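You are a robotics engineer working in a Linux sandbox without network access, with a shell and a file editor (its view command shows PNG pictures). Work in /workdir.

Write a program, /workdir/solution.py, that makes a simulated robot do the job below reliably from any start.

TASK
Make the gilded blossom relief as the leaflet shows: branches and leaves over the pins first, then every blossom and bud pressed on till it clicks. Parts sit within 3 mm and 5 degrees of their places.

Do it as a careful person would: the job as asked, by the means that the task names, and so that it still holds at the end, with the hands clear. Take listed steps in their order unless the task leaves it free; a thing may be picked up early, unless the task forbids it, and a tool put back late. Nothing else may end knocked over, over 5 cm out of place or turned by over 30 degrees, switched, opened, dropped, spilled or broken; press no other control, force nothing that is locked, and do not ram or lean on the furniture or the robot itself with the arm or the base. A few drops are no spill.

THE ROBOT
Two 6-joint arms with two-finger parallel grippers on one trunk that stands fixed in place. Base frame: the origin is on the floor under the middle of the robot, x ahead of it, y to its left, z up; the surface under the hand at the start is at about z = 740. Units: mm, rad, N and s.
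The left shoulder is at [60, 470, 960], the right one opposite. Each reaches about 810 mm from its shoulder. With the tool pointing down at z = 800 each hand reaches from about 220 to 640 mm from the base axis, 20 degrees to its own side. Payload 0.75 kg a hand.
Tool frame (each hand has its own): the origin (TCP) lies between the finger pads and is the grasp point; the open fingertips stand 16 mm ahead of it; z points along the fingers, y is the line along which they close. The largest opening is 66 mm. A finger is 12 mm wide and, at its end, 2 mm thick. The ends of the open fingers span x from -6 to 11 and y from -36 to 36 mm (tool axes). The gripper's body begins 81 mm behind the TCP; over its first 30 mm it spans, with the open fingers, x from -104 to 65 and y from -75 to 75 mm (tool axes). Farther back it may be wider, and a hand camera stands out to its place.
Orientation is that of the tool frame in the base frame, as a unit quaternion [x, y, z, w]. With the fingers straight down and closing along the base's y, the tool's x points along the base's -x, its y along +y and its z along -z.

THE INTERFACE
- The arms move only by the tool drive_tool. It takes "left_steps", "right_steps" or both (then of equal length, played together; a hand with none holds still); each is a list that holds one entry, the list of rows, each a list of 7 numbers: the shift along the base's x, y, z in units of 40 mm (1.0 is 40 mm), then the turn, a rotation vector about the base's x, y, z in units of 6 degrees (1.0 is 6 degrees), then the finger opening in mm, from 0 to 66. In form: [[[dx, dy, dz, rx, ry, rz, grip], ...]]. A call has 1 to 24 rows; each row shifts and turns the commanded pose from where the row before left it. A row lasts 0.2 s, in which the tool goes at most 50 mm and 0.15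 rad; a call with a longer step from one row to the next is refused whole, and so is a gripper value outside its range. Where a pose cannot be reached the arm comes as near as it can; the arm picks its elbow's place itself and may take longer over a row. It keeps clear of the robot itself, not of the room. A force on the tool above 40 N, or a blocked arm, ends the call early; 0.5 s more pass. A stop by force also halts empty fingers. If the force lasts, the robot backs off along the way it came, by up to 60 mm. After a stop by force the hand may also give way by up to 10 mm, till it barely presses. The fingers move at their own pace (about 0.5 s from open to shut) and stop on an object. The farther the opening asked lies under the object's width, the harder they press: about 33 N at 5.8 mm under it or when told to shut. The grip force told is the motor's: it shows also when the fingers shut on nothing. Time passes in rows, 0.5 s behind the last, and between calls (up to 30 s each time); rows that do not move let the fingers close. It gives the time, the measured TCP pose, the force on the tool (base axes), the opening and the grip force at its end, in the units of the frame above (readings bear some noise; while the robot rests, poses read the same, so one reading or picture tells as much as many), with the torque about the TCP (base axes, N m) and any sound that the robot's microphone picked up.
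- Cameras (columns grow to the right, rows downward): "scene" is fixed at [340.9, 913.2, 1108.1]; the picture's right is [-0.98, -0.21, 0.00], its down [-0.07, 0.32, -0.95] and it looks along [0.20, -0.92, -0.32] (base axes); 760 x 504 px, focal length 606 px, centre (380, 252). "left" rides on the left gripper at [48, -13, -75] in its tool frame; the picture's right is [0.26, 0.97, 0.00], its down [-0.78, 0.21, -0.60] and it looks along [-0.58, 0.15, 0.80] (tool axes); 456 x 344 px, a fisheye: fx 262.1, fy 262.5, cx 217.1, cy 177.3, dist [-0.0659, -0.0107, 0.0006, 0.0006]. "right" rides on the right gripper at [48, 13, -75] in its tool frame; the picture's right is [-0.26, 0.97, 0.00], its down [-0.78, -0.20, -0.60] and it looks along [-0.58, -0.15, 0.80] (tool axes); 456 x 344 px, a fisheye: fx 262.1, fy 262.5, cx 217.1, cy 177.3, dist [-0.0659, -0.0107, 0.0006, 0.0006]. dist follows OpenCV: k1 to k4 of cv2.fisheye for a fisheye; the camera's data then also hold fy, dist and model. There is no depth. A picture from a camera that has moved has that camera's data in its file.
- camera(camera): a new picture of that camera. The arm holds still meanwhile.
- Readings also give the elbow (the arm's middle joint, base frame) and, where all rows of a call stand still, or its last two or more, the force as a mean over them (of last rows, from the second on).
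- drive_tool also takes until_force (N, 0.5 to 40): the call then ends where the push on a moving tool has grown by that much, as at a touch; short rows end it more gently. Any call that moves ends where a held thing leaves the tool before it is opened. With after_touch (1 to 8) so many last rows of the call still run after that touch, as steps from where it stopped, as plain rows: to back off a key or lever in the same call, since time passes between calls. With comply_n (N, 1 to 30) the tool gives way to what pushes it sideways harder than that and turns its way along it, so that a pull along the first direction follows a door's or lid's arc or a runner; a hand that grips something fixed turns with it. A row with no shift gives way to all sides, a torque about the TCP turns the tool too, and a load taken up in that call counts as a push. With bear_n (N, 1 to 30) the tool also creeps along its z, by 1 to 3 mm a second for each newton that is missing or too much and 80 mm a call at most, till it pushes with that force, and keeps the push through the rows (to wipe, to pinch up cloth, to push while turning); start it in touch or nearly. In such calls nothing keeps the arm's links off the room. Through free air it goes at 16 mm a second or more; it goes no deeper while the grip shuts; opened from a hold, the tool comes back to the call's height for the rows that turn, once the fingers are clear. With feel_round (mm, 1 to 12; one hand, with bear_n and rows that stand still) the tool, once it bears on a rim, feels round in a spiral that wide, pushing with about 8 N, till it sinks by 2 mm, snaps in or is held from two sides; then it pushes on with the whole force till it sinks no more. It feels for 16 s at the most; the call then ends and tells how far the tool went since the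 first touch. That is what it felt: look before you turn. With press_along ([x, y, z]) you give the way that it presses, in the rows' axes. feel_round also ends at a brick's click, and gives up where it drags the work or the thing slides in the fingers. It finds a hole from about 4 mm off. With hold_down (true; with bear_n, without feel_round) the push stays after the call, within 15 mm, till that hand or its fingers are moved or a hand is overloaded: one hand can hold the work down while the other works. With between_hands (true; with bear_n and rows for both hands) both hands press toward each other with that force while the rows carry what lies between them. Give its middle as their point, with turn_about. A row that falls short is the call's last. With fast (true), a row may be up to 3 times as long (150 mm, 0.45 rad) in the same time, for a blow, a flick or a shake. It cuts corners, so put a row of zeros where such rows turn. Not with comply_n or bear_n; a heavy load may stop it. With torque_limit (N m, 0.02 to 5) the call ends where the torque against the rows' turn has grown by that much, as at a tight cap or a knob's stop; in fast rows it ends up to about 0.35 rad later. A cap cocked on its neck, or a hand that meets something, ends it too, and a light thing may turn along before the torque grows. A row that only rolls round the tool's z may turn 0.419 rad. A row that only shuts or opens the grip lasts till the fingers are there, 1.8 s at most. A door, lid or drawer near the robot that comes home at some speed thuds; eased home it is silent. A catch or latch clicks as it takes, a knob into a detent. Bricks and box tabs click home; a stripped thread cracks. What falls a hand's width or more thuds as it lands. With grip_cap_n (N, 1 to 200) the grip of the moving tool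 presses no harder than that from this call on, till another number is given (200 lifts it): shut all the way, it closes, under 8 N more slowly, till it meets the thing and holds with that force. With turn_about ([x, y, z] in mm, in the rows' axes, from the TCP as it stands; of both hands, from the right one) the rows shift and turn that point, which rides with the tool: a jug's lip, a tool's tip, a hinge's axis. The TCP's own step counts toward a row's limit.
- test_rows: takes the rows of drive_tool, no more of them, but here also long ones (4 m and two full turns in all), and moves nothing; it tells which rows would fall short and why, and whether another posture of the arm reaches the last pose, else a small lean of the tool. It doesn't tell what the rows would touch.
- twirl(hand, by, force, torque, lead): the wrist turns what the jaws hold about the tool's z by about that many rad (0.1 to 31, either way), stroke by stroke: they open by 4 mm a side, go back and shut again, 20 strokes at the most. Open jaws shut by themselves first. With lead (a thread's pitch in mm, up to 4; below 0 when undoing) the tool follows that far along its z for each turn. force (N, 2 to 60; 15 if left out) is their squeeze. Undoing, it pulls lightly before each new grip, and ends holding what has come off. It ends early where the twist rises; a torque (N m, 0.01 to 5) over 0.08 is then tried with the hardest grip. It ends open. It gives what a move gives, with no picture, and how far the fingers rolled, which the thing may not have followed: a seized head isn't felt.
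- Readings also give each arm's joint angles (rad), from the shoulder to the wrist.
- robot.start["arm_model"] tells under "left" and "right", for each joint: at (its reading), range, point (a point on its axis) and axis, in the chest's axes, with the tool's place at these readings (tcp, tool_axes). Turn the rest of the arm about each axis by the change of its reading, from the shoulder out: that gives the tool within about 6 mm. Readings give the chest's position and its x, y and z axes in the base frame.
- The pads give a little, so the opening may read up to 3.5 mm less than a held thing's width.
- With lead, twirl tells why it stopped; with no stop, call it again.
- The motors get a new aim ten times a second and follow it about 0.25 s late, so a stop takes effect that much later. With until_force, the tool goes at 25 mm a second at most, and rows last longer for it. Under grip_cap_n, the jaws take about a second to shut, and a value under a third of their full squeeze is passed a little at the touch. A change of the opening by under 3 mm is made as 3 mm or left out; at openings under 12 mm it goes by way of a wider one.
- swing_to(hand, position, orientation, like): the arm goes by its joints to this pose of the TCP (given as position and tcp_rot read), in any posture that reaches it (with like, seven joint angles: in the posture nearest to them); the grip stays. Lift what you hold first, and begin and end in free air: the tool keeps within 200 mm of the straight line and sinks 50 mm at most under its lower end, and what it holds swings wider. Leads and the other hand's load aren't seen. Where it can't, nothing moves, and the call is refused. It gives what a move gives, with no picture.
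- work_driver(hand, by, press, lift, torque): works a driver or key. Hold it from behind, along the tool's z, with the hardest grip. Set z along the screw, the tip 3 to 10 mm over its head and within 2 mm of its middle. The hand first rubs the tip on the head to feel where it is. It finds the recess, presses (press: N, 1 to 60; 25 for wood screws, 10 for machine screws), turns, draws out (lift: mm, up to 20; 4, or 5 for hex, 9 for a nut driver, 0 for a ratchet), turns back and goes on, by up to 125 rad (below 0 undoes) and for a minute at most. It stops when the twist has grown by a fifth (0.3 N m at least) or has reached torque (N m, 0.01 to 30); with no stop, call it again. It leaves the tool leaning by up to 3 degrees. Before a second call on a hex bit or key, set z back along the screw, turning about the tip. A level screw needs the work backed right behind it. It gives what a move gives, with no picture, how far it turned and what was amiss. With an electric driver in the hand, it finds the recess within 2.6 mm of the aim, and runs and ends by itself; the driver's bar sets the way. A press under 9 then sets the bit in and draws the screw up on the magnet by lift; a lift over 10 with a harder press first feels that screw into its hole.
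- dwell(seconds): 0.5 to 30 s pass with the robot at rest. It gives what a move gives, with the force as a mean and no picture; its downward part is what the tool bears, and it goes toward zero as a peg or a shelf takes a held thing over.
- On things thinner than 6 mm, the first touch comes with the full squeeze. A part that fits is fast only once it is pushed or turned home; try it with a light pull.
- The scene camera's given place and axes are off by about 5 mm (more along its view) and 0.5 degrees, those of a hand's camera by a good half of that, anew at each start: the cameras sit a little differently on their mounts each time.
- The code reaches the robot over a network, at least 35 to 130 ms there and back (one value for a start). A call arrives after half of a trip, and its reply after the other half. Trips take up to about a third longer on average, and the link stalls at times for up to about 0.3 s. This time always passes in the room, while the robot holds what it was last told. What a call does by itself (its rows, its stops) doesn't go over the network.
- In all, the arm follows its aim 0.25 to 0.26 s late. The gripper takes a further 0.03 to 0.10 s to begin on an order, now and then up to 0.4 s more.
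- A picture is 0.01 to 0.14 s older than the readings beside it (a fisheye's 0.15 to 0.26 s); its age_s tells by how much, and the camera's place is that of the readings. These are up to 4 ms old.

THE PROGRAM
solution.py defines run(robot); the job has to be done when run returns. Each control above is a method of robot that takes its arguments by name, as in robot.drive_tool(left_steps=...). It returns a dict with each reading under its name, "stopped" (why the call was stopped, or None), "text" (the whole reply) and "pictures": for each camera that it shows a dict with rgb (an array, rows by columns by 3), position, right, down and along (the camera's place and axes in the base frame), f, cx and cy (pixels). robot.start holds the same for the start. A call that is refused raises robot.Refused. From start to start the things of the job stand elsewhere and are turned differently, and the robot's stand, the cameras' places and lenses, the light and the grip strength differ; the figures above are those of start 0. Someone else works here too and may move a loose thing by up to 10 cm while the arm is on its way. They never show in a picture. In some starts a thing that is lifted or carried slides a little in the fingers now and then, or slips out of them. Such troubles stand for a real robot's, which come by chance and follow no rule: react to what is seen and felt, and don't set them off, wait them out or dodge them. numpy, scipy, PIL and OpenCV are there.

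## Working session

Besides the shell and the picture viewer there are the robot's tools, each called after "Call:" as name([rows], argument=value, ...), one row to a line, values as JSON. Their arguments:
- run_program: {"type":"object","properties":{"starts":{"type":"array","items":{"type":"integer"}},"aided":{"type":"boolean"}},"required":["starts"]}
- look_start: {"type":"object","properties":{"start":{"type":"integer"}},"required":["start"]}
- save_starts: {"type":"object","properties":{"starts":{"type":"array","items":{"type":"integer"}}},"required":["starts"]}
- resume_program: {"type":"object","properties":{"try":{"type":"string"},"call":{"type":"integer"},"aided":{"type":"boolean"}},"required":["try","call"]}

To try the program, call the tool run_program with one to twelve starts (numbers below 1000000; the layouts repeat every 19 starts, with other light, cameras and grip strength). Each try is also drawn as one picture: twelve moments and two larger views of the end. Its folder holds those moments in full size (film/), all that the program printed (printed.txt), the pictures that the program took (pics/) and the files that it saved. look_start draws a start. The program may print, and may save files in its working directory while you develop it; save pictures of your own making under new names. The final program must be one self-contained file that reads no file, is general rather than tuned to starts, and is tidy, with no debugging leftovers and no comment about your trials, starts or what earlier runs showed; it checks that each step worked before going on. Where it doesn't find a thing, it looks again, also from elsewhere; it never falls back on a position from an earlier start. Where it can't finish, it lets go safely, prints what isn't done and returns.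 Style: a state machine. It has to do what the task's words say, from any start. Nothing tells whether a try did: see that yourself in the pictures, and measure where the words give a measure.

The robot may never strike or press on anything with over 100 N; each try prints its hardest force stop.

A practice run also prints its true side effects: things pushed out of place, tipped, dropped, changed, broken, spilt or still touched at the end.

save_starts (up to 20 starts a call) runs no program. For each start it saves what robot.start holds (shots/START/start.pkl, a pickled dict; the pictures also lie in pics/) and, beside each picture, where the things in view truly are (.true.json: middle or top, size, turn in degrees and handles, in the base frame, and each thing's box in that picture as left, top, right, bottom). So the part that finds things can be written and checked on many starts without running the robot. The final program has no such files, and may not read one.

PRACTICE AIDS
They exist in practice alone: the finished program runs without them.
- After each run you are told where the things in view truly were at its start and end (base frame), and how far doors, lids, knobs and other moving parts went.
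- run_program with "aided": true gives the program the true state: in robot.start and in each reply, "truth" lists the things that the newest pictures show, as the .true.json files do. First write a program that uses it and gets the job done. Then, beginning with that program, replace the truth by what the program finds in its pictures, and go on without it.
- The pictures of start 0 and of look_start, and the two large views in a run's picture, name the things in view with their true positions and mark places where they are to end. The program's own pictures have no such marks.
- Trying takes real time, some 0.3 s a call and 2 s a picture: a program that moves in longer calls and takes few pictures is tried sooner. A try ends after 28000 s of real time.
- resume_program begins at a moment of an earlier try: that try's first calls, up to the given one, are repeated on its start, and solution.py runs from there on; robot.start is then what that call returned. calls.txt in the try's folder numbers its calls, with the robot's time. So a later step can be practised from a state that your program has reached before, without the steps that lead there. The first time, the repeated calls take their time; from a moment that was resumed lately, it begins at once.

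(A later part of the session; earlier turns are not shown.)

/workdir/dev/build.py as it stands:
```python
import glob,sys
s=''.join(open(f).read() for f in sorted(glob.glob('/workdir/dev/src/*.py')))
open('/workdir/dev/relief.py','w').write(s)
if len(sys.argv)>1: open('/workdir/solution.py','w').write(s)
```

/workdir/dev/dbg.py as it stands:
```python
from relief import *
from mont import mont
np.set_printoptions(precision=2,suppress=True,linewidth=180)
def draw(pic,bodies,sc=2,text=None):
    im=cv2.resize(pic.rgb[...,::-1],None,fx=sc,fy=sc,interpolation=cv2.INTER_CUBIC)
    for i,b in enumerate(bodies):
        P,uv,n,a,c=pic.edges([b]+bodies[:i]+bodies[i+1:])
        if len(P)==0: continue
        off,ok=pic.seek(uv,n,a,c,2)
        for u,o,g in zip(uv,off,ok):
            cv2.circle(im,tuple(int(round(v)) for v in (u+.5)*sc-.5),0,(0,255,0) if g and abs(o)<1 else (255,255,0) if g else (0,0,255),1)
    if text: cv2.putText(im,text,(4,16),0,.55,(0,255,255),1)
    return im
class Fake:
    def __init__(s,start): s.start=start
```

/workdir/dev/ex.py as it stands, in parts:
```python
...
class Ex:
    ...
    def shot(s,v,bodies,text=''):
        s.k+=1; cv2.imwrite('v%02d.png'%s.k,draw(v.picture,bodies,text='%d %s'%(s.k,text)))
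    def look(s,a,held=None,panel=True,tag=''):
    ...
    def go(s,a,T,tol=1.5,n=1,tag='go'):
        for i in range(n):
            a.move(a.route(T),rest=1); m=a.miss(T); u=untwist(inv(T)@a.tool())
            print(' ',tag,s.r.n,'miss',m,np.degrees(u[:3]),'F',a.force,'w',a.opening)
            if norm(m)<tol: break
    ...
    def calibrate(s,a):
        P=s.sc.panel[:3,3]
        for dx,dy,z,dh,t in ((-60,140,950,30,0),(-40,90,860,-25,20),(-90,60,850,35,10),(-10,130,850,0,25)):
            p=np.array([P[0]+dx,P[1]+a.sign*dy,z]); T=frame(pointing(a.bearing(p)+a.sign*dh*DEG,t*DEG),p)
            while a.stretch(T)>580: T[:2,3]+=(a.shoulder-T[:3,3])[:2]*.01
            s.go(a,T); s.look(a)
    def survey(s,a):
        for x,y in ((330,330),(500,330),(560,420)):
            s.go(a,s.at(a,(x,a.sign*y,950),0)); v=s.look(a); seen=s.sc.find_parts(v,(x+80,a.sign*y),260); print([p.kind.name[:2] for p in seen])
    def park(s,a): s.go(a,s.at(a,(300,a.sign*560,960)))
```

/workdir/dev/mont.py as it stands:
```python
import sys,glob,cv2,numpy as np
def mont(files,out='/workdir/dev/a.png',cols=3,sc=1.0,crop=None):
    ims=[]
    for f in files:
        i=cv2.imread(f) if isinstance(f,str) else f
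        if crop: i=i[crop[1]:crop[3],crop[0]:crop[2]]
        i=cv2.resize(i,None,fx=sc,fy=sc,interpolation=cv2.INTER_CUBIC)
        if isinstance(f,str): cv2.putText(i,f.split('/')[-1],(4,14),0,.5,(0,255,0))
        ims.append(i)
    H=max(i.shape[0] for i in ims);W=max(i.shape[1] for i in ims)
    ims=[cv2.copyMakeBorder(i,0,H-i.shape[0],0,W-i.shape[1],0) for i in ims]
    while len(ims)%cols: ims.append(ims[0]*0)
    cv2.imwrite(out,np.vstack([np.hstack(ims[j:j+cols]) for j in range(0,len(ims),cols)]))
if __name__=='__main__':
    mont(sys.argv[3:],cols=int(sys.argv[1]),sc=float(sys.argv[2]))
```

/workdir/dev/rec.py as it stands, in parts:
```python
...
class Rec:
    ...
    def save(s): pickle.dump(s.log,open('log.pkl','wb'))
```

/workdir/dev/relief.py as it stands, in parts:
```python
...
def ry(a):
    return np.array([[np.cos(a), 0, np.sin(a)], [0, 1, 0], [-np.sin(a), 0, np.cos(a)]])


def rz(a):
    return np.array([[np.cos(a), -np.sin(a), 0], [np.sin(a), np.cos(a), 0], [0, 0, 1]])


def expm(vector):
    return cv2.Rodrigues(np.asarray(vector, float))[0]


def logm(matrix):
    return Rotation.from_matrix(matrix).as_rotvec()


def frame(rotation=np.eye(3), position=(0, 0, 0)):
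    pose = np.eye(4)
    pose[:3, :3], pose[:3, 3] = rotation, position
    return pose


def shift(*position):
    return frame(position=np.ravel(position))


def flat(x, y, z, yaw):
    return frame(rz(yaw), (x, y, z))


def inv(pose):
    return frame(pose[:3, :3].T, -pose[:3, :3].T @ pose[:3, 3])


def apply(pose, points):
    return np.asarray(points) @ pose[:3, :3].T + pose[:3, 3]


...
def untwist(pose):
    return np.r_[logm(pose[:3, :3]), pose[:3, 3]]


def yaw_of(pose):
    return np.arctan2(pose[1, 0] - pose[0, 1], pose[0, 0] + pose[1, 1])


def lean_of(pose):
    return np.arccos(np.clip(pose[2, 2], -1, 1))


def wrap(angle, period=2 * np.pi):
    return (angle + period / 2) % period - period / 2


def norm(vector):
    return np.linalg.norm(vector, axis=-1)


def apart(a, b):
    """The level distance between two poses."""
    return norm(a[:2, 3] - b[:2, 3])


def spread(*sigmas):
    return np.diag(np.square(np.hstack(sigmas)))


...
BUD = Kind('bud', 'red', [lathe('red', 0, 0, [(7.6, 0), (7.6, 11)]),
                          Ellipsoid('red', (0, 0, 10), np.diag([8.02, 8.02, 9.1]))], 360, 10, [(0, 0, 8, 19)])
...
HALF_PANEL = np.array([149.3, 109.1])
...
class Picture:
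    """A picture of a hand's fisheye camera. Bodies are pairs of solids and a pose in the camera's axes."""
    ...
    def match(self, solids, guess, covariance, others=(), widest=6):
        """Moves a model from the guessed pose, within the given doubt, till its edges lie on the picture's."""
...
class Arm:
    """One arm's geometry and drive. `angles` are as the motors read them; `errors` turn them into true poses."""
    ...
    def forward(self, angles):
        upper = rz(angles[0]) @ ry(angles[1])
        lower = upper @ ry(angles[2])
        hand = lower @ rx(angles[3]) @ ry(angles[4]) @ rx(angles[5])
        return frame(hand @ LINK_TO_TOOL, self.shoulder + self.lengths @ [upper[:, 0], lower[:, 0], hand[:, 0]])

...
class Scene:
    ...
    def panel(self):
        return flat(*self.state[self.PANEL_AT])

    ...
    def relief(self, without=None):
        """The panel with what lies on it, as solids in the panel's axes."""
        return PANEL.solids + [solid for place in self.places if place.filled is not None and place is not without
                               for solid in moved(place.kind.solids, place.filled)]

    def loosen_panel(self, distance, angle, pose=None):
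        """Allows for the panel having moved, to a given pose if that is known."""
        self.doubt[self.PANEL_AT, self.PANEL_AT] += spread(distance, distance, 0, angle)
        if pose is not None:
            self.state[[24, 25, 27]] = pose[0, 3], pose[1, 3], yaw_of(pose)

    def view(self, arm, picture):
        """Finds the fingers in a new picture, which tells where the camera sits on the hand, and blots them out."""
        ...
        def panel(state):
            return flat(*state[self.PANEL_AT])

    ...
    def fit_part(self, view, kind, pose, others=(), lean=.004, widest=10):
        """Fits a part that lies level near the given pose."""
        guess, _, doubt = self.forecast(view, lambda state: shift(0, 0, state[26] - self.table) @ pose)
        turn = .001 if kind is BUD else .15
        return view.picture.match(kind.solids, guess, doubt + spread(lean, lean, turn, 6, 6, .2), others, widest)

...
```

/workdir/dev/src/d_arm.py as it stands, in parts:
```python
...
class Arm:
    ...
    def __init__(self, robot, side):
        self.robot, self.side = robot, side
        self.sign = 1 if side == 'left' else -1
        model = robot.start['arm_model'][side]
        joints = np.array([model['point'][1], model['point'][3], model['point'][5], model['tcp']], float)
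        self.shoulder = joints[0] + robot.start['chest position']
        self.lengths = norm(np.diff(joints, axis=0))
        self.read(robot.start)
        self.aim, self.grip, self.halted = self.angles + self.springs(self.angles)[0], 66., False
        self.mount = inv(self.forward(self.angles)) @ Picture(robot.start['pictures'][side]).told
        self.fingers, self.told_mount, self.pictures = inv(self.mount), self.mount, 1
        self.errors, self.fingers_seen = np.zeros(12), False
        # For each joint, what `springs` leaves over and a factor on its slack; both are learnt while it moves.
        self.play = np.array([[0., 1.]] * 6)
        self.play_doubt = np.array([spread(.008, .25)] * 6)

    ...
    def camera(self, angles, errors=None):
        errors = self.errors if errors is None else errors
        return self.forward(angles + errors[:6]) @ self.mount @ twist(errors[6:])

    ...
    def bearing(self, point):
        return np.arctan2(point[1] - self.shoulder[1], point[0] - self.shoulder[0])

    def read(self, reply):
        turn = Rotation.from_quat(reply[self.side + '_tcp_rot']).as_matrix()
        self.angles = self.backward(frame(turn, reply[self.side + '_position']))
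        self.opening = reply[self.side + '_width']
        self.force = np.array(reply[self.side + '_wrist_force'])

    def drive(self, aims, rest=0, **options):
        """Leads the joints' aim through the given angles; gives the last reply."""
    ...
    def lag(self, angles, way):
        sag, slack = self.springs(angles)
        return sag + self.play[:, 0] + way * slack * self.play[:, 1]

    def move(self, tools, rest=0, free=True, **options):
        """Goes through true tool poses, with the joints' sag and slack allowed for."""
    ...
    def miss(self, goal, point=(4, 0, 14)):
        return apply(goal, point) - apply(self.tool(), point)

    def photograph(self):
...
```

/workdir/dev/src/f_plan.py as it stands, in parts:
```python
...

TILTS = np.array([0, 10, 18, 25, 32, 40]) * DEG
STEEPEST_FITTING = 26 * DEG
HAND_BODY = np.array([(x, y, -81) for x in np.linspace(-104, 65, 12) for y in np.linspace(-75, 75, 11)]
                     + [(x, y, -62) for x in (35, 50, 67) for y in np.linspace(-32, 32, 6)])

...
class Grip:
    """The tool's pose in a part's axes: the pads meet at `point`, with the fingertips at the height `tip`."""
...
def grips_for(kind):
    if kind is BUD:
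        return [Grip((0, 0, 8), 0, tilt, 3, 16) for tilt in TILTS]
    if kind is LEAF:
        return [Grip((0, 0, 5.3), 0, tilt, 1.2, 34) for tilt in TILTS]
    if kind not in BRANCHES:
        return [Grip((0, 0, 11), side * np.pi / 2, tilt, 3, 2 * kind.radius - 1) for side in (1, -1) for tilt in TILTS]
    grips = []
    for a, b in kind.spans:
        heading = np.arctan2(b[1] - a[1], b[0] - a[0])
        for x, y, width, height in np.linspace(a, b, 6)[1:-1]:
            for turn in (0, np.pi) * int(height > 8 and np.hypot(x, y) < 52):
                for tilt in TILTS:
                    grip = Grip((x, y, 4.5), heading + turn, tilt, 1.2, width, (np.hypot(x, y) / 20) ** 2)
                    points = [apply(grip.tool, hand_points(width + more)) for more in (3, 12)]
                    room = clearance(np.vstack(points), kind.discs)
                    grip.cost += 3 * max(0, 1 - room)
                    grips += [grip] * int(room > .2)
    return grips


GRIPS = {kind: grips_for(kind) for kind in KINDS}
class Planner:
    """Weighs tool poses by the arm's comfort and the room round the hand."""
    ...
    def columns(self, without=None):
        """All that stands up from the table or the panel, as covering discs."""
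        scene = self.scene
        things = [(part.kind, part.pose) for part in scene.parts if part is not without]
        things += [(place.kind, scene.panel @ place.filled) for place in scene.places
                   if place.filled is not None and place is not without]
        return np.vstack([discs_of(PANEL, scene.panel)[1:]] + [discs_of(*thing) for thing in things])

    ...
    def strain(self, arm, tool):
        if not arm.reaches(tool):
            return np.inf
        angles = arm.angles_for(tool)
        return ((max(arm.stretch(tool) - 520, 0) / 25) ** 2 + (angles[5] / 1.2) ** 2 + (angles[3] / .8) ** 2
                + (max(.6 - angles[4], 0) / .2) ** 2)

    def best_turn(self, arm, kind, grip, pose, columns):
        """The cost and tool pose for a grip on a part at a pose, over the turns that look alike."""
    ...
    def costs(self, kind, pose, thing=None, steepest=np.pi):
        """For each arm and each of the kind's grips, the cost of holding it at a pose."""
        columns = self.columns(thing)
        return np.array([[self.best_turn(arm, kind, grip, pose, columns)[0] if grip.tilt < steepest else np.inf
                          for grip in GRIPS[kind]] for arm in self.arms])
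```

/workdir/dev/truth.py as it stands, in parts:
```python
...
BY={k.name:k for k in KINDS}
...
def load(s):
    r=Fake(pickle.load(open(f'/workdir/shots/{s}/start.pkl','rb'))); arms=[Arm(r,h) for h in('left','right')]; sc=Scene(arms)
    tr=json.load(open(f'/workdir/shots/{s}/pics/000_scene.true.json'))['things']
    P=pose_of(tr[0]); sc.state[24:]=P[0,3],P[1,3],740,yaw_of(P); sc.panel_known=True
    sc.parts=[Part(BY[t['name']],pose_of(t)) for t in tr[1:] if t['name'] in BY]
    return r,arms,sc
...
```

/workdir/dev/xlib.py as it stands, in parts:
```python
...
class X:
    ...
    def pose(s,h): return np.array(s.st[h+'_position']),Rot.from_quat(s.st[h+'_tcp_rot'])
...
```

View /workdir/dev/a.png

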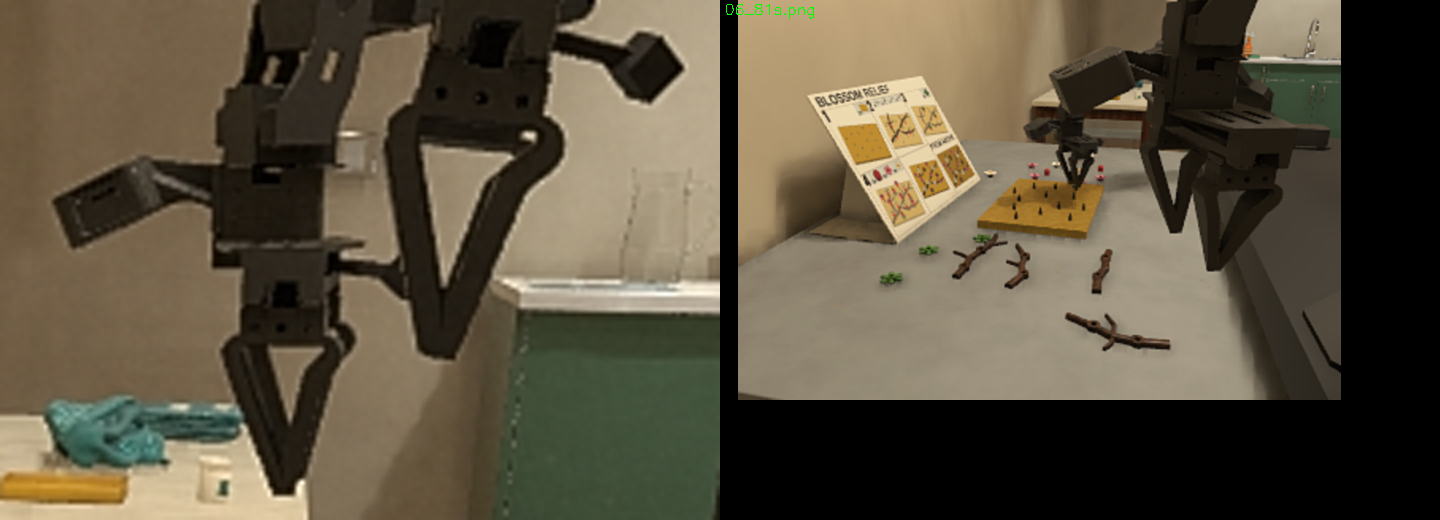

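```bash
cd /workdir/dev; python3 - <<'E'
s=open('src/f_plan.py').read()
s=s.replace("[0, 10, 18, 25, 32, 40]","[0, 10, 18, 25, 32, 38, 44]")
s=s.replace("[(x, y, -62) for x in (35, 50, 67) for y in np.linspace(-32, 32, 6)]","[(x, y, -69) for x in (40, 53, 66) for y in np.linspace(-28, 28, 6)]")
s=s.replace("""        return [Grip((0, 0, 5.3), 0, tilt, 1.2, 34) for tilt in TILTS]
""","""        return [Grip((0, 0, 5.3), heading, tilt, 1.2, width, cost) for tilt in TILTS
                for heading, width, cost in ((0, 34, 0), (np.pi / 6, 38, 8))]
""")
s+='''

# ---------------------------------------------------------------- sliding the panel

WORK_POSE = np.array([340, -25, -np.pi / 2])
EDGE_HANDLES = [(np.array([u, -HALF_PANEL[1]]), np.array([0, 1])) for u in np.arange(-120, 121, 15)]


def slid(panel, handle, move):
    """The panel's poses while one point of it is led along a straight line."""
    poses = [panel]
    for _ in range(10):
        arm, step = poses[-1][:2, :2] @ handle, move / 10
        turn = (arm[0] * step[1] - arm[1] * step[0]) / (160 ** 2 + arm @ arm)
        poses.append(shift(*(step - turn * np.array([-arm[1], arm[0]])), 0) @ poses[-1] @ frame(rz(turn)))
    return poses


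def distance_left(panel, goal):
    return np.hypot(apart(panel, goal), 130 * wrap(yaw_of(panel) - yaw_of(goal)))
'''
open('src/f_plan.py','w').write(s)
s=open('src/d_arm.py').read()
s=s.replace("""        self.errors, self.fingers_seen = np.zeros(12), False
""","""        self.errors, self.fingers_seen, self.held = np.zeros(12), False, None
""")
open('src/d_arm.py','w').write(s)
E
python3 build.py
cat > ex2.py <<'E'
from ex import *
from truth import pose_of,BY
class Ex2(Ex):
    def __init__(s,robot):
        super().__init__(robot); s.pl=Planner(s.sc,s.arms)
    def truth(s,name): return [t for t in s.r.truth if t['name']==name]
    def travel(s,a,T):
        here=a.tool(); rise=s.sc.table+66+17-here[2,3]
        if rise>5: a.move([shift(0,0,rise)@here])
        s.go(a,T,tag='travel')
    def settle(s,a,T,tol=1,n=4,tag='settle'):
        o=[]
        for i in range(n):
            a.move([T],rest=1); m=a.miss(T); o.append(np.round(m,1))
            if norm(m*[1,1,.6])<tol: break
        print('  ',tag,s.r.n,*o)
    def pull(s,a,pin,goal):
        sc=s.sc; p0=apply(sc.panel,[*pin,24]); p1=apply(goal,[*pin,24]); hd=(a.bearing(p0)+a.bearing(p1))/2
        def tool(p):
            return min((Grip(p,hd,t,p[2]-2,7).tool for t in TILTS),key=lambda T:s.pl.strain(a,T)+(lean_of(T@frame(ry(np.pi)))/.3)**2)
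        T=tool(p0); s.travel(a,shift(0,0,45)@T); v=s.look(a); p0=apply(v.panel,[*pin,24]); T=tool(p0)
        a.grip=24; s.settle(a,shift(0,0,20)@T,2,2); s.settle(a,T,1.5); s.grip(a,0); P0=sc.panel
        T1=tool(p1); r=logm(T1[:3,:3]@T[:3,:3].T); n=int(norm(p1-p0)/12)+1
        path=[frame(expm(r*k/n)@T[:3,:3],p0+(p1-p0)*k/n-expm(r*k/n)@(p0-T[:3,3])) for k in range(1,n+1)]
        for h in (path[:n//2],path[n//2:]):
            a.move(h,rest=1,free=False); print('pulled',a.miss(h[-1]),a.force,a.opening)
        a.move([a.tool()],free=False); s.grip(a,24); done=apply(a.tool()@inv(T),p0); s.go(a,shift(0,0,50)@a.tool()); a.grip=66
        g=slid(P0,np.array(pin),(done-p0)[:2])[-1]; print('forecast',g[:2,3],np.degrees(yaw_of(g))); sc.loosen_panel(6,.06,g); s.look(a)
    def pick(s,a,part,grip):
        sc=s.sc; kind=part.kind; T=s.pl.best_turn(a,kind,grip,part.pose,s.pl.columns(part))[1]; G=inv(T)@part.pose
        a.grip=66; s.travel(a,shift(0,0,62)@T); pose=part.pose
        for h in (22,0):
            v=s.sc.view(a,a.photograph()); m=sc.fit_part(v,kind,pose); new=v.camera@m.pose; s.shot(v,[(kind.solids,m.pose)],'pick')
            print('  refit',round(m.score,2),m.agreeing,new[:3,3]-pose[:3,3],np.sqrt(np.diag(m.covariance))[3:]); pose=flat(*new[:3,3],yaw_of(new)); T=pose@inv(G)
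            if h==0: a.grip=grip.width+12; s.settle(a,shift(0,0,8)@T,1.5,2)
            s.settle(a,shift(0,0,h)@T,1 if h==0 else 3,3)
        s.grip(a,0); G=inv(a.tool())@pose; s.go(a,shift(0,0,64)@T); sc.parts.remove(part); return s.look(a,(kind,G),panel=False).held
    def hover(s,a,place,grip,G,off=(0,0)):
        sc=s.sc; kind=place.kind; T=s.pl.best_turn(a,kind,grip,sc.panel@place.pose,s.pl.columns(place))[1]
        turn=min(kind.turns,key=lambda t:norm(untwist(inv(sc.panel@place.pose@t)@T@G)[:3])); s.seat=place.pose@turn; z0=s.seat[2,3]
        goal=lambda P,z: shift(*off,z-z0)@P@s.seat@inv(G)
        s.travel(a,goal(sc.panel,66)); v=s.look(a,(kind,G)); G=v.held
        s.settle(a,goal(v.panel,50),2,1); s.settle(a,goal(v.panel,42),1); v=s.look(a,(kind,G)); G=v.held; s.P=v.panel; s.G=G
        s.settle(a,goal(s.P,39),.6); return lambda z:goal(s.P,z)
    def where(s,a,tag=''):
        u=untwist(inv(s.P@shift(0,0,-s.seat[2,3])@s.seat)@a.tool()@s.G); print('   at',tag,s.r.n,u[3:],np.degrees(u[:3]),'F',a.force,a.opening,'lag',((a.aim-a.angles-a.lag(a.angles,0))*1000).round())
    def release(s,a,place,grip):
        sc=s.sc; kind=place.kind; g=inv(s.P)@a.tool()@s.G
        a.move([a.tool()],free=False); s.grip(a,grip.width+8); s.go(a,shift(0,0,32)@a.tool()); s.grip(a,66); v=s.look(a)
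        m=v.picture.match(kind.solids,inv(v.camera)@v.panel@g,spread(.1,.1,.1 if kind is not BUD else .001,2,2,4),[(sc.relief(),inv(v.camera)@v.panel)],10)
        got=inv(v.panel)@v.camera@m.pose; print('result',round(m.score,2),untwist(inv(s.seat)@got)*[57,57,57,1,1,1],np.sqrt(np.diag(m.covariance))*[57,57,57,1,1,1]); s.shot(v,[(kind.solids,m.pose)]); place.filled=got
    def choose(s,place,ai):
        put=s.pl.costs(place.kind,s.sc.panel@place.pose,place,STEEPEST_FITTING)[ai]+[g.cost for g in GRIPS[place.kind]]
        opts=[(c.min(),p,GRIPS[place.kind][c.argmin()]) for p in s.sc.parts if p.kind is place.kind for c in [put+s.pl.costs(p.kind,p.pose,p)[ai]]]
        c,p,g=min(opts,key=lambda o:o[0],default=(np.inf,None,None)); print('==',place,c,p and p.pose[:2,3],g and np.degrees(g.tilt)); return (p,g) if c<np.inf else (None,None)
E
cat > ../solution.py <<'E'
import sys; sys.path.insert(0,'/workdir/dev')
from ex2 import *
def run(robot):
    x=Ex2(robot); sc=x.sc; a=x.L
    try:
        x.park(x.R); x.calibrate(a); x.survey(a)
        for p in sc.parts: print(p.kind.name,p.pose[:3,3],np.degrees(yaw_of(p.pose)))
        x.pull(a,(-40,-87),flat(340,-25,sc.table,-np.pi/2))
        for place in sc.places[:7]:
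            part,grip=x.choose(place,0)
            if not part: continue
            G=x.pick(a,part,grip); goal=x.hover(a,place,grip,G); x.where(a)
            for z in (35,31,27,23,19):
                a.move([goal(z)],rest=1,free=z>30); x.where(a,z)
            if apply(inv(x.P)@a.tool()@x.G,[0,0,0])[2]>23:
                a.drive([],rest=2,bear_n=5,feel_round=2,press_along=[0,0,-1]); x.where(a,'felt')
            x.release(a,place,grip)
    finally: x.r.save()
E
```

```text
(no output)
```

Call:
run_program(starts=[7], aided=true)

```text
start 7: the program ran to its end; ended at 296 s after 222 calls; force stops 0; side effects: none; picture: runs/010_start7/film.png
truly, at the start (base frame, mm): gilded panel middle [495.0, 49.0, 758.0], turned -89.0 degrees; thick branch middle [436.0, 299.0, 744.0], turned -121.0 degrees; long branch middle [595.0, 317.0, 744.0], turned -124.0 degrees; forked branch middle [385.0, 481.0, 744.0], turned -89.0 degrees; bent branch middle [524.0, 327.0, 744.0], turned -112.0 degrees; leaf rosette middle [677.0, 100.0, 744.0], turned -59.0 degrees; leaf rosette middle [662.0, 250.0, 744.0], turned -88.0 degrees; leaf rosette middle [695.0, 389.0, 744.0], turned -69.0 degrees; white blossom middle [409.0, -205.0, 747.0], turned -92.0 degrees; white blossom middle [519.0, -253.0, 747.0], turned -42.0 degrees; white blossom middle [703.0, -312.0, 747.0], turned -50.0 degrees; white blossom middle [430.0, -340.0, 747.0], turned 8.0 degrees; white blossom middle [650.0, -221.0, 747.0], turned 48.0 degrees; pink blossom middle [369.0, -262.0, 747.0], turned 100.0 degrees; pink blossom middle [488.0, -348.0, 747.0], turned 107.0 degrees; pink blossom middle [510.0, -141.0, 747.0], turned 132.0 degrees
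truly, at the end (base frame, mm): gilded panel middle [364.0, 24.0, 758.0], turned -63.0 degrees; thick branch middle [273.0, 68.0, 764.0], turned -63.0 degrees; long branch middle [427.0, -14.0, 764.0], turned -63.0 degrees; forked branch middle [351.0, 105.0, 764.0], turned -63.0 degrees; bent branch middle [354.0, -49.0, 764.0], turned -62.0 degrees; leaf rosette middle [677.0, 100.0, 744.0], turned -59.0 degrees; leaf rosette middle [403.0, -52.0, 764.0], turned -123.0 degrees; leaf rosette middle [404.0, 52.0, 772.0], turned -134.0 degrees; white blossom middle [409.0, -205.0, 747.0], turned -92.0 degrees; white blossom middle [519.0, -253.0, 747.0], turned -42.0 degrees; white blossom middle [703.0, -312.0, 747.0], turned -50.0 degrees; white blossom middle [430.0, -340.0, 747.0], turned 8.0 degrees; white blossom middle [650.0, -221.0, 747.0], turned 48.0 degrees; pink blossom middle [369.0, -262.0, 747.0], turned 100.0 degrees; pink blossom middle [488.0, -348.0, 747.0], turned 107.0 degrees; pink blossom middle [510.0, -141.0, 747.0], turned 132.0 degrees
.18  0.89] [364.21  23.21 739.53 -62.87] [-0.33  0.   -0.05  0.36 -0.61 -2.73]
result 0.17 [-6.93 10.71  6.61  1.79 -9.71  9.78] [1.43 1.66 1.19 0.83 0.98 1.49]
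== leaf rosette at (85, 0) 8.723769032207688 [664.68 246.27] 25.0
  travel 189 miss [-0.6   0.58  1.57] [-0.34 -0.51 -0.21] F [-10.8   3.6   1.2] w 66.0
  refit 0.9 181 [-0.26  1.13 -0.99] [0.14 0.17 0.32]
   settle 191 [ 2.1  0.9 -2.2]
  refit 0.87 195 [ 0.48  0.24 -0.41] [0.14 0.17 0.21]
   settle 194 [4.2 1.1 3.7] [-0.7  0.7 -1.1]
   settle 197 [ 0.4  1.2 -1.6] [ 0.7  0.9 -0.4] [ 0.3  1.  -0.3]
  grip 198 34.4 29.5
  go 199 miss [-3.14 -0.25  3.97] [ 0.11  0.67 -0.06] F [ 0.4 -0.3 -4.1] w 34.2
 held 0.77 155 d [-0.32 -0.23 -0.96] [0.03 1.71 2.63] sd [0.3  0.23 0.19 0.22 0.29 0.26]
  travel 201 miss [-5.96  1.79 -4.32] [ 0.01 -0.51  0.04] F [  6.8 -10.3  -2.9] w 34.2
 held 0.79 162 d [ 0.03 -0.11 -0.08] [-0.21  0.25  0.23] sd [0.3  0.24 0.18 0.23 0.28 0.26]
 panel 0.96 751 local [0.   0.07 0.13] [-0.21  0.23  0.35] [364.34  23.09 739.51 -62.86] [-0.33  0.05 -0.11  0.34 -0.59 -2.7 ]
   settle 203 [-0.8 -3.6  5.1]
   settle 207 [ 0.7 -2.9  4. ] [-1.3  1.9 -6.2] [ 0.4  1.1 -0.7] [-0.6 -0.   0.5]
 held 0.79 166 d [ 1.13  0.28 -8.36] [ 0.11  0.31 -0.98] sd [0.26 0.22 0.18 0.17 0.21 0.19]
 panel 0.92 725 local [-0.02  0.1   0.13] [-0.32  0.04  0.2 ] [364.44  23.   739.43 -62.85] [-0.32  0.1  -0.16  0.33 -0.58 -2.69]
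   settle 212 [ 1.4  2.6 -3.2] [-0.5 -0.5 -0.1] [ 0.3 -1.3  0.5] [-0.8  0.4 -1.2]
   at  212 [ 0.77 -0.37 40.18] [ 0.08 -0.16 -0.04] F [-5.3  7.7  2.1] 33.6 lag [ 1. 11. -2. -2. -2.  2.]
   at 35 213 [-0.14  0.41 32.96] [0.16 0.08 0.08] F [ 0.1 -1.4  2.2] 33.6 lag [ 0. 17.  4. -2. -2.  2.]
   at 31 214 [-0.38  0.94 29.46] [0.31 0.14 0.09] F [ 1.1 -0.9  1.6] 33.6 lag [ 0. 17.  4. -2. -2.  2.]
   at 27 215 [-0.79  0.11 26.66] [-0.03 -0.04 -0.5 ] F [-0.3 -0.1  2.2] 33.6 lag [ -0.  20.  -2.   4.   2. -11.]
   at 23 216 [-0.95 -0.17 22.55] [-0.3   0.21 -0.48] F [-2.3  2.6  1.5] 33.6 lag [ -2.  20. -10.  18.   5. -21.]
   at 19 217 [-0.46 -0.05 20.75] [-0.3   0.21 -0.49] F [-0.7  3.5  4.1] 33.4 lag [ -5.  24.  -9.  19.   1. -23.]
  grip 219 42.4 0.1
  go 220 miss [-0.55  2.18  0.75] [ 0.38 -0.4   0.32] F [ 0.3 -0.2 -4.2] w 42.4
  grip 221 66.0 0.0
 panel 0.91 716 local [0.01 0.07 0.08] [-0.18 -0.02  0.26] [364.46  22.97 739.42 -62.84] [-0.32  0.13 -0.17  0.33 -0.59 -2.68]
result 0.93 [-0.57 -0.01 -0.44  0.13 -0.48 -0.1 ] [0.34 0.33 0.19 0.18 0.16 0.26]
== leaf rosette at (-40, -87) inf None None
```

```bash
cd /workdir/runs/010_start7; grep -n -E "pulled|forecast|==|result|   at |#|grip" printed.txt | cut -c1-170 | head -75
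```

```text
29:  grip 21 6.9 28.8
30:pulled [-15.39 -10.02   1.97] [ 9.  -6.9 -8.5] 7.0
31:pulled [-15.19  -6.14   1.54] [ 3.3  2.8 -1.9] 6.9
32:  grip 25 23.8 0.1
34:forecast [362.     7.85] -73.2449915004468
36:== thick branch at (-75, -52) 1.3781596188267973 [442.39 288.03] 0.0
43:  grip 35 12.8 29.1
54:   at  46 [-0.69 -0.65 38.13] [-0.08  0.04  0.01] F [ 0.7 -2.6  0.1] 12.8 lag [ 2.  2. -1.  2.  3. -1.]
55:   at 35 47 [-1.7  -0.39 31.97] [-0.03  0.45 -0.11] F [-2.3  4.3  0.8] 12.8 lag [ 1. 14. -4.  2. -3. -2.]
56:   at 31 48 [-0.16  0.   31.93] [-0.01  0.13 -0.11] F [-0.9  1.6  2.8] 12.8 lag [ 1. 14.  3.  0. -3. -2.]
57:   at 27 49 [ 0.8  -0.13 28.18] [ 0.01 -0.2   0.03] F [ 0.6 -0.1  6.7] 12.8 lag [ 0. 18.  5. -0. -3. -1.]
58:   at 23 50 [ 0.86 -0.17 27.99] [-0.07 -0.12 -0.11] F [-1.1  1.8 11.2] 12.8 lag [  0.  24.   7.   1. -13.  -2.]
59:   at 19 51 [ 0.77  0.26 20.97] [ 0.01 -0.2  -0.23] F [ 0.1 -1.6  4.1] 12.6 lag [-1. 19.  5.  2. -4. -6.]
60:  grip 53 22.6 0.0
62:  grip 55 66.0 0.0
64:result 0.96 [ 0.68  0.17 -0.05  0.29  0.15 -0.4 ] [0.38 0.39 0.06 0.06 0.07 0.26]
65:== long branch at (48, 29) 4.5266890865710945 [597.53 332.39] 18.0
72:  grip 66 10.2 29.6
83:   at  76 [ 0.16 -0.26 38.76] [ 0.    0.03 -0.1 ] F [-5.1  6.9  0.6] 10.2 lag [ 1. 15. -4. -1.  3.  1.]
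84:   at 35 77 [ 1.2  -0.32 36.4 ] [ 0.03 -0.13 -0.12] F [0.6 0.1 1.6] 10.2 lag [ 1. 15.  3.  2. -3. -2.]
85:   at 31 78 [-0.27  0.01 30.9 ] [0.   0.21 0.38] F [-0.2  0.4  2.4] 10.2 lag [ 2. 13.  4.  2. -3.  2.]
86:   at 27 79 [ 1.55 -0.25 28.43] [ 0.03 -0.31 -0.03] F [ 0.5 -3.2  7.8] 10.2 lag [ 2. 16.  7.  1. -2.  2.]
87:   at 23 80 [ 1.69 -0.22 28.33] [ 0.06 -0.3  -0.16] F [-2.2  2.7 12.3] 10.2 lag [ 1. 22.  8.  2. -9. -6.]
88:   at 19 81 [ 1.93 -0.34 28.37] [ 0.09 -0.44 -0.29] F [-4.8  5.5 15.8] 10.2 lag [  1.  31.   5.   4. -12.  -9.]
89:   #82 drive_tool stopped in row 2 (left hand): it sank and bears again, or is held from two sides; the commanded pose is now the measured one ['the left tool went sin
90:   at felt 82 [ 1.07  0.77 19.82] [ 0.87 -1.31  0.33] F [ 2.2 -2.8  2.5] 10.0 lag [ 0. 21.  5.  0.  0.  0.]
91:  grip 84 19.2 0.1
93:  grip 86 66.0 0.1
95:result 0.93 [-0.15 -0.19 -0.05  0.55  0.32 -0.79] [0.17 0.12 0.04 0.08 0.14 0.26]
96:== forked branch at (-82, 25) 2.4909497586973726 [388.72 483.41] 0.0
103:  grip 95 10.0 29.2
114:   at  108 [ 1.23  1.14 39.99] [ 0.26 -0.43  0.13] F [ 3.9 -4.8 -3.1] 10.0 lag [ -0. -12.   3.  -0.   1.   1.]
115:   at 35 109 [ 3.21  1.46 38.58] [ 0.36 -0.94  0.24] F [ 0.3 -0.5  1.4] 10.0 lag [-1. 14. -0. -2.  2.  2.]
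116:   at 31 110 [-0.77 -0.56 29.21] [-0.21  0.05 -0.23] F [-0.6  1.4  1.2] 10.0 lag [-1. 12.  1.  0.  2. -2.]
117:   at 27 111 [-0.92 -0.27 26.29] [-0.18  0.16 -0.1 ] F [-2.7  3.3  2.3] 10.0 lag [-2. 13. -5.  5. -3. -6.]
118:   at 23 112 [-0.71 -0.18 21.98] [-0.15  0.27  0.01] F [-3.1  4.2  1.4] 10.0 lag [-2. 11.  1.  4. -6. -3.]
119:   at 19 113 [-0.21 -0.01 20.34] [ 0.01 -0.01  0.01] F [ 0.4 -1.5  8.7] 10.0 lag [-1. 17.  3.  2. -4. -1.]
120:  grip 115 19.1 0.0
122:  grip 117 65.8 0.0
124:result 0.96 [-0.26  0.26 -0.34 -0.39  0.14 -0.06] [0.17 0.21 0.04 0.03 0.1  0.21]
125:== bent branch at (58, -52) 4.365411939299884 [519.03 330.92] 18.0
132:  grip 128 9.8 29.2
143:   at  143 [ 1.37 -0.01 39.95] [ 0.11 -0.2   0.07] F [-0.6  0.7 -2.5] 9.8 lag [ 1. -6.  2. -2.  2.  2.]
144:   at 35 144 [-0.01 -0.31 35.61] [-0.1  -0.07 -0.06] F [ 1.1 -0.5  2.7] 9.8 lag [ 1. 14.  3. -1. -1.  0.]
145:   at 31 145 [-1.14  0.01 29.28] [-0.05  0.41  0.02] F [-3.4  5.9  3.3] 9.8 lag [-1. 12. -1.  2. -2. -2.]
146:   at 27 146 [ 0.8   0.1  26.82] [-0.06 -0.16  0.09] F [ 0.7 -0.6  1.9] 9.8 lag [-1. 13.  5.  2.  1. -0.]
147:   at 23 147 [ 0.13  0.19 22.67] [-0.03  0.01 -0.  ] F [0.1 2.  2.7] 9.8 lag [-1. 13.  5.  3. -2. -1.]
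148:   at 19 148 [ 0.61  0.19 19.89] [ 0.05 -0.1  -0.05] F [-0.7  1.   5.5] 9.8 lag [-1. 15.  4.  1. -2. -2.]
149:  grip 150 19.8 0.1
151:  grip 152 66.0 0.0
153:result 0.93 [-0.32 -0.72  0.16  0.8   0.1  -0.95] [0.26 0.1  0.04 0.07 0.05 0.12]
154:== leaf rosette at (-20, 60) 5.454935022204146 [698.4  385.36] 25.0
161:  grip 164 34.4 28.9
172:   at  177 [ 1.5  -0.81 39.74] [ 0.05 -0.1   0.01] F [ 0.   0.  -3.9] 34.4 lag [ -1. -15.  -1.  -2.  -2.   2.]
173:   at 35 178 [ 1.08 -1.07 36.66] [-0.46 -0.35 -0.06] F [ 0.9 -0.3  3.1] 34.4 lag [-1. 15.  3.  2.  2. -2.]
174:   at 31 179 [ 1.03 -1.38 35.16] [-0.48 -0.16  0.42] F [-3.8  4.9  7.7] 33.3 lag [-1. 15. -3.  2.  0.  2.]
175:   at 27 180 [ 2.1  -2.45 34.77] [-0.5  -0.58  0.07] F [-8.7 10.1 19.1] 33.3 lag [ 1. 28.  4. -7. -4.  9.]
176:   at 23 181 [ 3.89 -4.38 34.49] [-0.83 -0.94  0.04] F [-4.1  4.6 19.7] 33.3 lag [ 3. 33. 12. -8. -5.  9.]
177:   at 19 182 [ 5.05 -5.74 33.11] [-1.18 -1.29  0.1 ] F [-3.6  2.8 22.2] 33.3 lag [ 3. 37. 12. -6. -0.  9.]
178:   #183 drive_tool None ['the left tool went since the first touch: [-0.9, -1.7, -0.3]']
179:   at felt 183 [ 3.7  -7.28 33.01] [-0.58 -0.6   1.95] F [ 7.8 -8.3  4.7] 33.3 lag [ 14.  33.  25. -59. -17.  98.]
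180:  grip 185 42.3 0.0
182:  grip 187 66.0 0.1
184:result 0.17 [-6.93 10.71  6.61  1.79 -9.71  9.78] [1.43 1.66 1.19 0.83 0.98 1.49]
185:== leaf rosette at (85, 0) 8.723769032207688 [664.68 246.27] 25.0
192:  grip 198 34.4 29.5
203:   at  212 [ 0.77 -0.37 40.18] [ 0.08 -0.16 -0.04] F [-5.3  7.7  2.1] 33.6 lag [ 1. 11. -2. -2. -2.  2.]
204:   at 35 213 [-0.14  0.41 32.96] [0.16 0.08 0.08] F [ 0.1 -1.4  2.2] 33.6 lag [ 0. 17.  4. -2. -2.  2.]
205:   at 31 214 [-0.38  0.94 29.46] [0.31 0.14 0.09] F [ 1.1 -0.9  1.6] 33.6 lag [ 0. 17.  4. -2. -2.  2.]
206:   at 27 215 [-0.79  0.11 26.66] [-0.03 -0.04 -0.5 ] F [-0.3 -0.1  2.2] 33.6 lag [ -0.  20.  -2.   4.   2. -11.]
207:   at 23 216 [-0.95 -0.17 22.55] [-0.3   0.21 -0.48] F [-2.3  2.6  1.5] 33.6 lag [ -2.  20. -10.  18.   5. -21.]
208:   at 19 217 [-0.46 -0.05 20.75] [-0.3   0.21 -0.49] F [-0.7  3.5  4.1] 33.4 lag [ -5.  24.  -9.  19.   1. -23.]
209:  grip 219 42.4 0.1
211:  grip 221 66.0 0.0
213:result 0.93 [-0.57 -0.01 -0.44  0.13 -0.48 -0.1 ] [0.34 0.33 0.19 0.18 0.16 0.26]
```

```bash
cd /workdir/runs/010_start7; sed -n 154,172p printed.txt | cut -c1-150; ls v*.png | tr '\n' ' '; cd ../../dev; python3 - <<'E'
from dbg import *
import pickle
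mont(['../runs/010_start7/v%02d.png'%k for k in (36,37,38,39,40,45)],cols=3,sc=1,crop=(220,130,700,560))
log=pickle.load(open('../runs/010_start7/log.pkl','rb')); a=Arm(Fake(log[0][2]),'left'); np.set_printoptions(precision=1)
print(log[46][2]['text'][:900])
for n in range(40,52):
    r=log[n][2]
    if 'clock' in r: a.read(r); print(n,np.array(r['left_joint angles'])*1000,a.angles*1000)
E
```

```text
== leaf rosette at (-20, 60) 5.454935022204146 [698.4  385.36] 25.0
  travel 155 miss [ 3.06  4.63 -0.48] [ 0.4   0.3  -0.14] F [-4.8  0.9  1. ] w 66.0
  refit 0.92 176 [-0.31  1.34 -0.94] [0.16 0.18 0.33]
   settle 158 [ 0.2  3.4 -2.3] [ 0.7 -2.1  2.5]
  refit 0.87 202 [0.18 0.59 0.17] [0.12 0.16 0.19]
   settle 160 [-0.  -1.2  1.1]
   settle 163 [-1.8  1.6 -0.6] [-0.8  1.4  0.2] [0.2 0.8 0.3]
  grip 164 34.4 28.9
  go 165 miss [ 0.28 -0.65  2.85] [0.09 0.38 0.15] F [ 1.2 -0.5 -4.6] w 34.4
 held 0.82 164 d [ 0.18  0.13 -0.75] [-0.76  2.19  1.84] sd [0.3  0.23 0.18 0.22 0.3  0.26]
  travel 167 miss [-3.11  0.25 -3.47] [0.2  0.25 0.52] F [ 5.9 -6.  -2.8] w 34.4
 held 0.8 165 d [-0.36 -0.21 -0.08] [ 0.04 -0.05 -0.02] sd [0.31 0.24 0.19 0.24 0.31 0.27]
 panel 0.91 636 local [-0.06 -0.02  0.03] [-0.17  0.66  0.84] [364.26  23.02 739.49 -62.88] [-0.32  0.07 -0.15  0.36 -0.55 -2.71]
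   settle 169 [-1.1 -0.5  0.1]
   settle 172 [-0.3 -1.4 -0.6] [ 1.6 -2.   2.3] [ 0.7 -0.1  0.8]
 held 0.74 149 d [ 0.24  0.29 -0.23] [ 0.08 -0.06 -0.07] sd [0.31 0.25 0.21 0.23 0.29 0.26]
 panel 0.87 691 local [ 0.04 -0.14 -0.01] [0.2  0.8  0.43] [364.3   23.07 739.08 -62.87] [-0.33  0.06 -0.1   0.38 -0.62 -2.74]
   settle 177 [-1.   0.5 -1.9] [-0.2 -1.  -0.3] [ 1.3 -1.2  1.9] [-1.4  0.9 -0.7]
   at  177 [ 1.5  -0.81 39.74] [ 0.05 -0.1   0.01] F [ 0.   0.  -3.9] 34.4 lag [ -1. -15.  -1.  -2.  -2.   2.]
v01.png v02.png v03.png v04.png v05.png v06.png v07.png v08.png v09.png v10.png v11.png v12.png v13.png v14.png v15.png v16.png v17.png v18.png v19.png v20.png v21.png v22.png v23.png v24.png v25.png v26.png v27.png v28.png v29.png v30.png v31.png v32.png v33.png v34.png v35.png v36.png v37.png v38.png v39.png v40.png v41.png v42.png v43.png v44.png v45.png v46.png v47.png v48.png v49.png v50.png v51.png clock: 66.7
left_position: [287.7, 61.0, 795.2]
left_tcp_rot: [0.224, 0.974, 0.002, -0.011]
left_wrist_force: [0.7, -2.6, 0.1]
left_ft_torque: [0.05, 0.04, 0.03]
left_width: 12.8
left_grip_force: 28.7
left_joint angles: [1.058, 0.634, 0.0, 1.546, 0.017, 0.981, 0.593]
left_elbow: [170.8, 274.0, 1166.1]
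right_position: [299.1, -555.3, 955.8]
right_tcp_rot: [0.173, 0.985, 0.009, 0.0]
right_wrist_force: [1.4, 0.0, 0.3]
right_ft_torque: [-0.02, 0.0, -0.03]
right_width: 66.0
right_grip_force: 0.0
right_joint angles: [-0.356, -0.278, 0.0, 2.22, 0.019, 1.203, -0.016]
right_elbow: [37.0, -460.9, 1265.0]
left joints allow a turn about the tool's z of: [3.665, -2.443]
chest position: [0.0, 0.0, 960.0]
chest axes: [[1.0, 0.0, 0.0], [0.0, 1.0, 0.0], [0.0, 0.0, 1.0]]
40 [1063.  618.    0. 1520.    2. 1026.  609.] [-1062.2  -756.2  1323.9    -1.3  1025.6  -609.4]
41 [1063.  639.    0. 1524.    2. 1012.  614.] [-1062.3  -735.9  1327.2    -0.4  1012.   -616.3]
43 [1054.  635.    0. 1538.   10.  986.  600.] [-1054.5  -740.5  1342.3   -11.1   985.7  -600.5]
44 [1058.  634.    0. 1543.   12.  979.  597.] [-1057.4  -740.4  1346.8   -11.    978.2  -599.6]
45 [1058.  634.    0. 1543.   17.  979.  595.] [-1057.2  -741.5  1348.2   -17.8   977.7  -595.5]
46 [1058.  634.    0. 1546.   17.  981.  593.] [-1057.   -741.1  1350.2   -16.3   979.5  -595.7]
47 [1056.  648.    0. 1543.   16.  976.  593.] [-1056.9  -727.5  1349.6   -15.    973.8  -594.3]
48 [1056.  648.    0. 1543.   16.  970.  593.] [-1056.3  -726.7  1347.9   -14.8   969.   -593.8]
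49 [1056.  656.    0. 1543.   16.  958.  593.] [-1056.7  -720.3  1350.5   -14.6   954.2  -596.5]
50 [1056.  656.    0. 1545.   16.  956.  593.] [-1056.2  -718.9  1348.6   -16.4   956.1  -592.6]
51 [1056.  668.    0. 1548.   16.  941.  592.] [-1056.   -706.   1352.3   -14.8   938.1  -591.2]
```

View /workdir/dev/a.png

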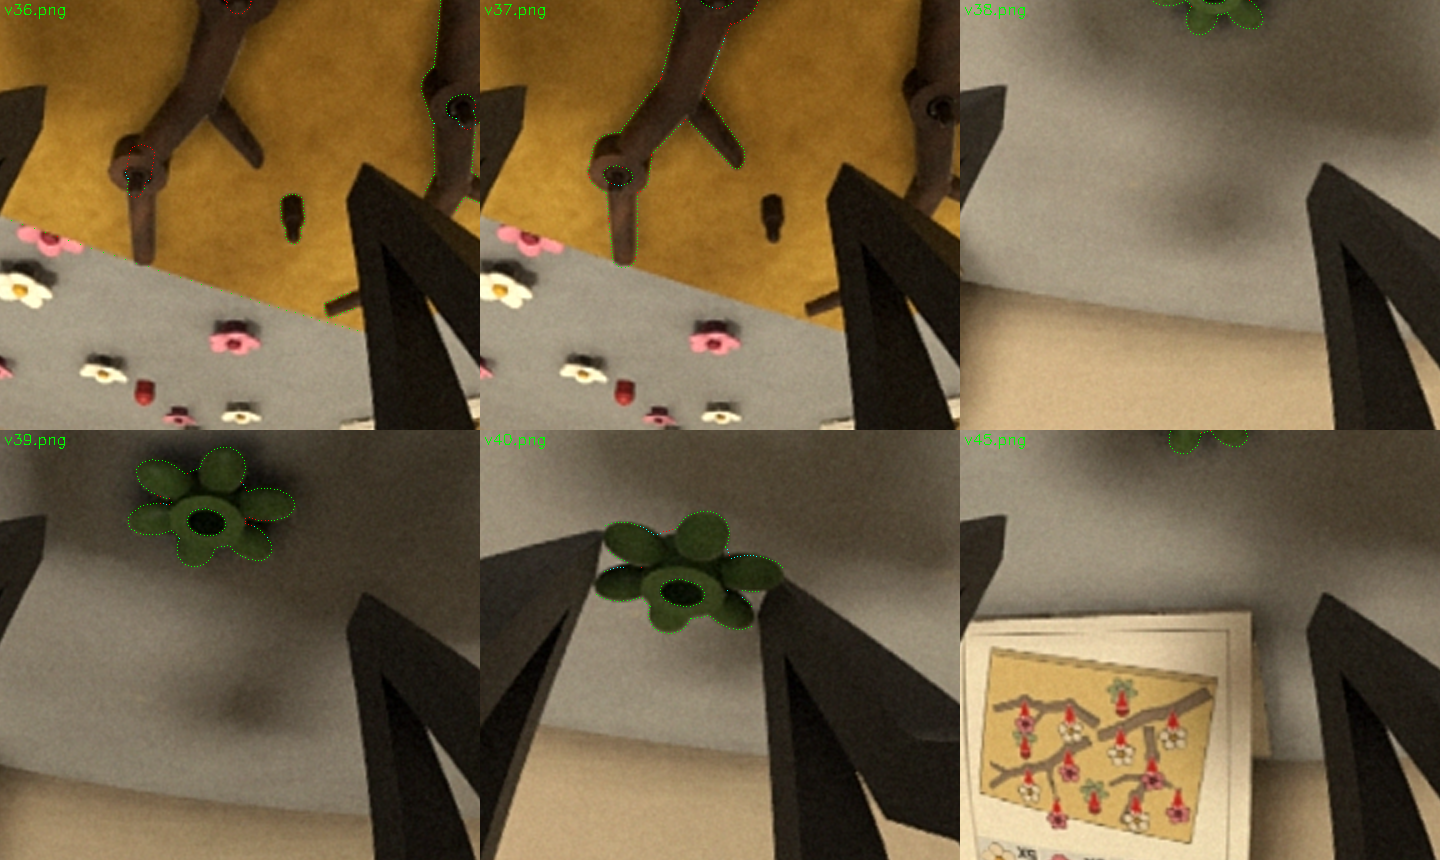

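```bash
cd /workdir/dev; python3 - <<'E'
from dbg import *
import pickle
for f,side in (('010_start7','left'),('008_start0','right')):
    log=pickle.load(open(f'../runs/{f}/log.pkl','rb')); a=Arm(Fake(log[0][2]),side); m=log[0][2]['arm_model'][side]
    print({k:(np.round(v,4).tolist()) for k,v in m.items() if k in('at','axis')})
    R=[r for _,_,r in log if 'clock' in r]; J=np.array([r[side+'_joint angles'] for r in R])[:,[0,1,3,4,5,6]]; A=[]
    for r in R: a.read(r); A.append(a.angles)
    A=np.array(A); sg=np.sign([np.corrcoef(J[:,k],A[:,k])[0,1] for k in range(6)]); d=A-J*sg; off=d.mean(0)
    print(sg,off*1000,d.std(0)*1000)
    e=np.array([a.forward(j*sg+off)[:3,3]-r[side+'_position'] for j,r in zip(J,R)]); print('pos',e.mean(0),e.std(0))
    st=2*np.pi/4096; print('phase strength',abs(np.exp(2j*np.pi*J/st).mean(0)),np.angle(np.exp(2j*np.pi*J/st).mean(0))/2/np.pi)
    o=[]
    for i,(n,k,r) in enumerate(log):
        if n=='camera' and side in r['pictures'] and 'clock' in log[i-1][2]:
            j=np.array(log[i-1][2][side+'_joint angles'])[[0,1,3,4,5,6]]; o.append(untwist(inv(a.forward(j*sg+off)@a.mount)@Picture(r['pictures'][side]).told))
    print('cam',np.std(o,0)*[1000,1000,1000,1,1,1],np.abs(o-np.mean(o,0)).max(0)*[1000,1000,1000,1,1,1]); p=r if 'pictures' in r and r['pictures'] else log[0][2]
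print({k:v for k,v in log[0][2]['pictures']['left'].items() if k!='rgb'})
log=pickle.load(open(f'../runs/010_start7/log.pkl','rb')); print(log[82][2]['text'][:330]); print(log[82][2]['text'][-300:])
E
```

```text
{'at': [1.0728, 0.3885, 0.0, 1.0859, 0.0002, 1.6844, 1.0678], 'axis': [[0.0, 0.0, -1.0], [0.8786, 0.4776, 0.0], [0.0, 0.0, 0.0], [0.8786, 0.4776, 0.0], [-0.4754, 0.8745, -0.0961], [0.8786, 0.4776, -0.0001], [0.0084, -0.0152, 0.9999]]}
[-1.  1.  1. -1.  1. -1.] [    0.11 -1374.92  -195.63     0.15    -0.89    -0.8 ] [0.75 0.85 1.37 1.62 1.58 1.76]
pos [-0.03  0.01 -0.02] [0.33 0.32 0.34]
phase strength [0.28 0.01 0.09 0.07 0.1  0.1 ] [ 0.49  0.41 -0.12  0.33  0.44  0.26]
cam [1.01 0.91 1.19 0.25 0.39 0.22] [2.02 2.22 2.74 0.68 1.1  0.53]
{'at': [0.5433, -0.0995, 0.0, 1.9418, 0.0016, 1.3135, 0.54], 'axis': [[0.0, 0.0, 1.0], [-0.517, 0.856, 0.0], [0.0, 0.0, 0.0], [-0.517, 0.856, 0.0], [0.8246, 0.498, -0.2683], [-0.5166, 0.8562, 0.0015], [-0.0131, -0.0061, -0.9999]]}
[1. 1. 1. 1. 1. 1.] [    0.39 -1375.26  -195.28     0.07    -0.99     0.88] [0.64 1.07 1.79 1.21 1.44 1.45]
pos [-0.    0.01  0.01] [0.28 0.29 0.39]
phase strength [0.11 0.06 0.14 0.17 0.15 0.01] [-0.22  0.27 -0.17  0.24 -0.18 -0.15]
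cam [0.88 0.68 0.91 0.29 0.33 0.3 ] [2.27 1.35 1.78 0.7  0.94 0.66]
{'position': array([ 237.7,   27. , 1145.8]), 'right': array([-0.25,  0.97,  0.02]), 'down': array([0.78, 0.19, 0.59]), 'along': array([ 0.57,  0.16, -0.8 ]), 'f': 262.1, 'cx': 217.1, 'cy': 177.3, 'fy': 262.5, 'dist': array([-0.07, -0.01,  0.  ,  0.  ]), 'model': 'fisheye', 'age_s': 0.23}
clock: 121.2
left_position: [404.0, 5.9, 777.5]
left_tcp_rot: [0.149, 0.975, -0.01, 0.162]
left_wrist_force: [2.2, -2.8, 2.5]
left_mean force: [-0.39, 0.46, 7.42]
left_ft_torque: [-0.02, 0.1, 0.02]
left_width: 10.0
left_grip_force: 28.7
left_joint angles: [1.012, 0.866, 0.0, 1.199, -0.305, 0.869, 0.881]
left_elbow: [201.2, 243.1
94]
the left tool went since the first touch: [0.1, 1.4, -8.8]
chest position: [-0.1, 0.1, 960.0]
chest axes: [[1.0, 0.0, 0.0001], [0.0, 1.0, -0.0001], [-0.0001, 0.0001, 1.0]]
stopped in row 2 (left hand): it sank and bears again, or is held from two sides; the commanded pose is now the measured one
```

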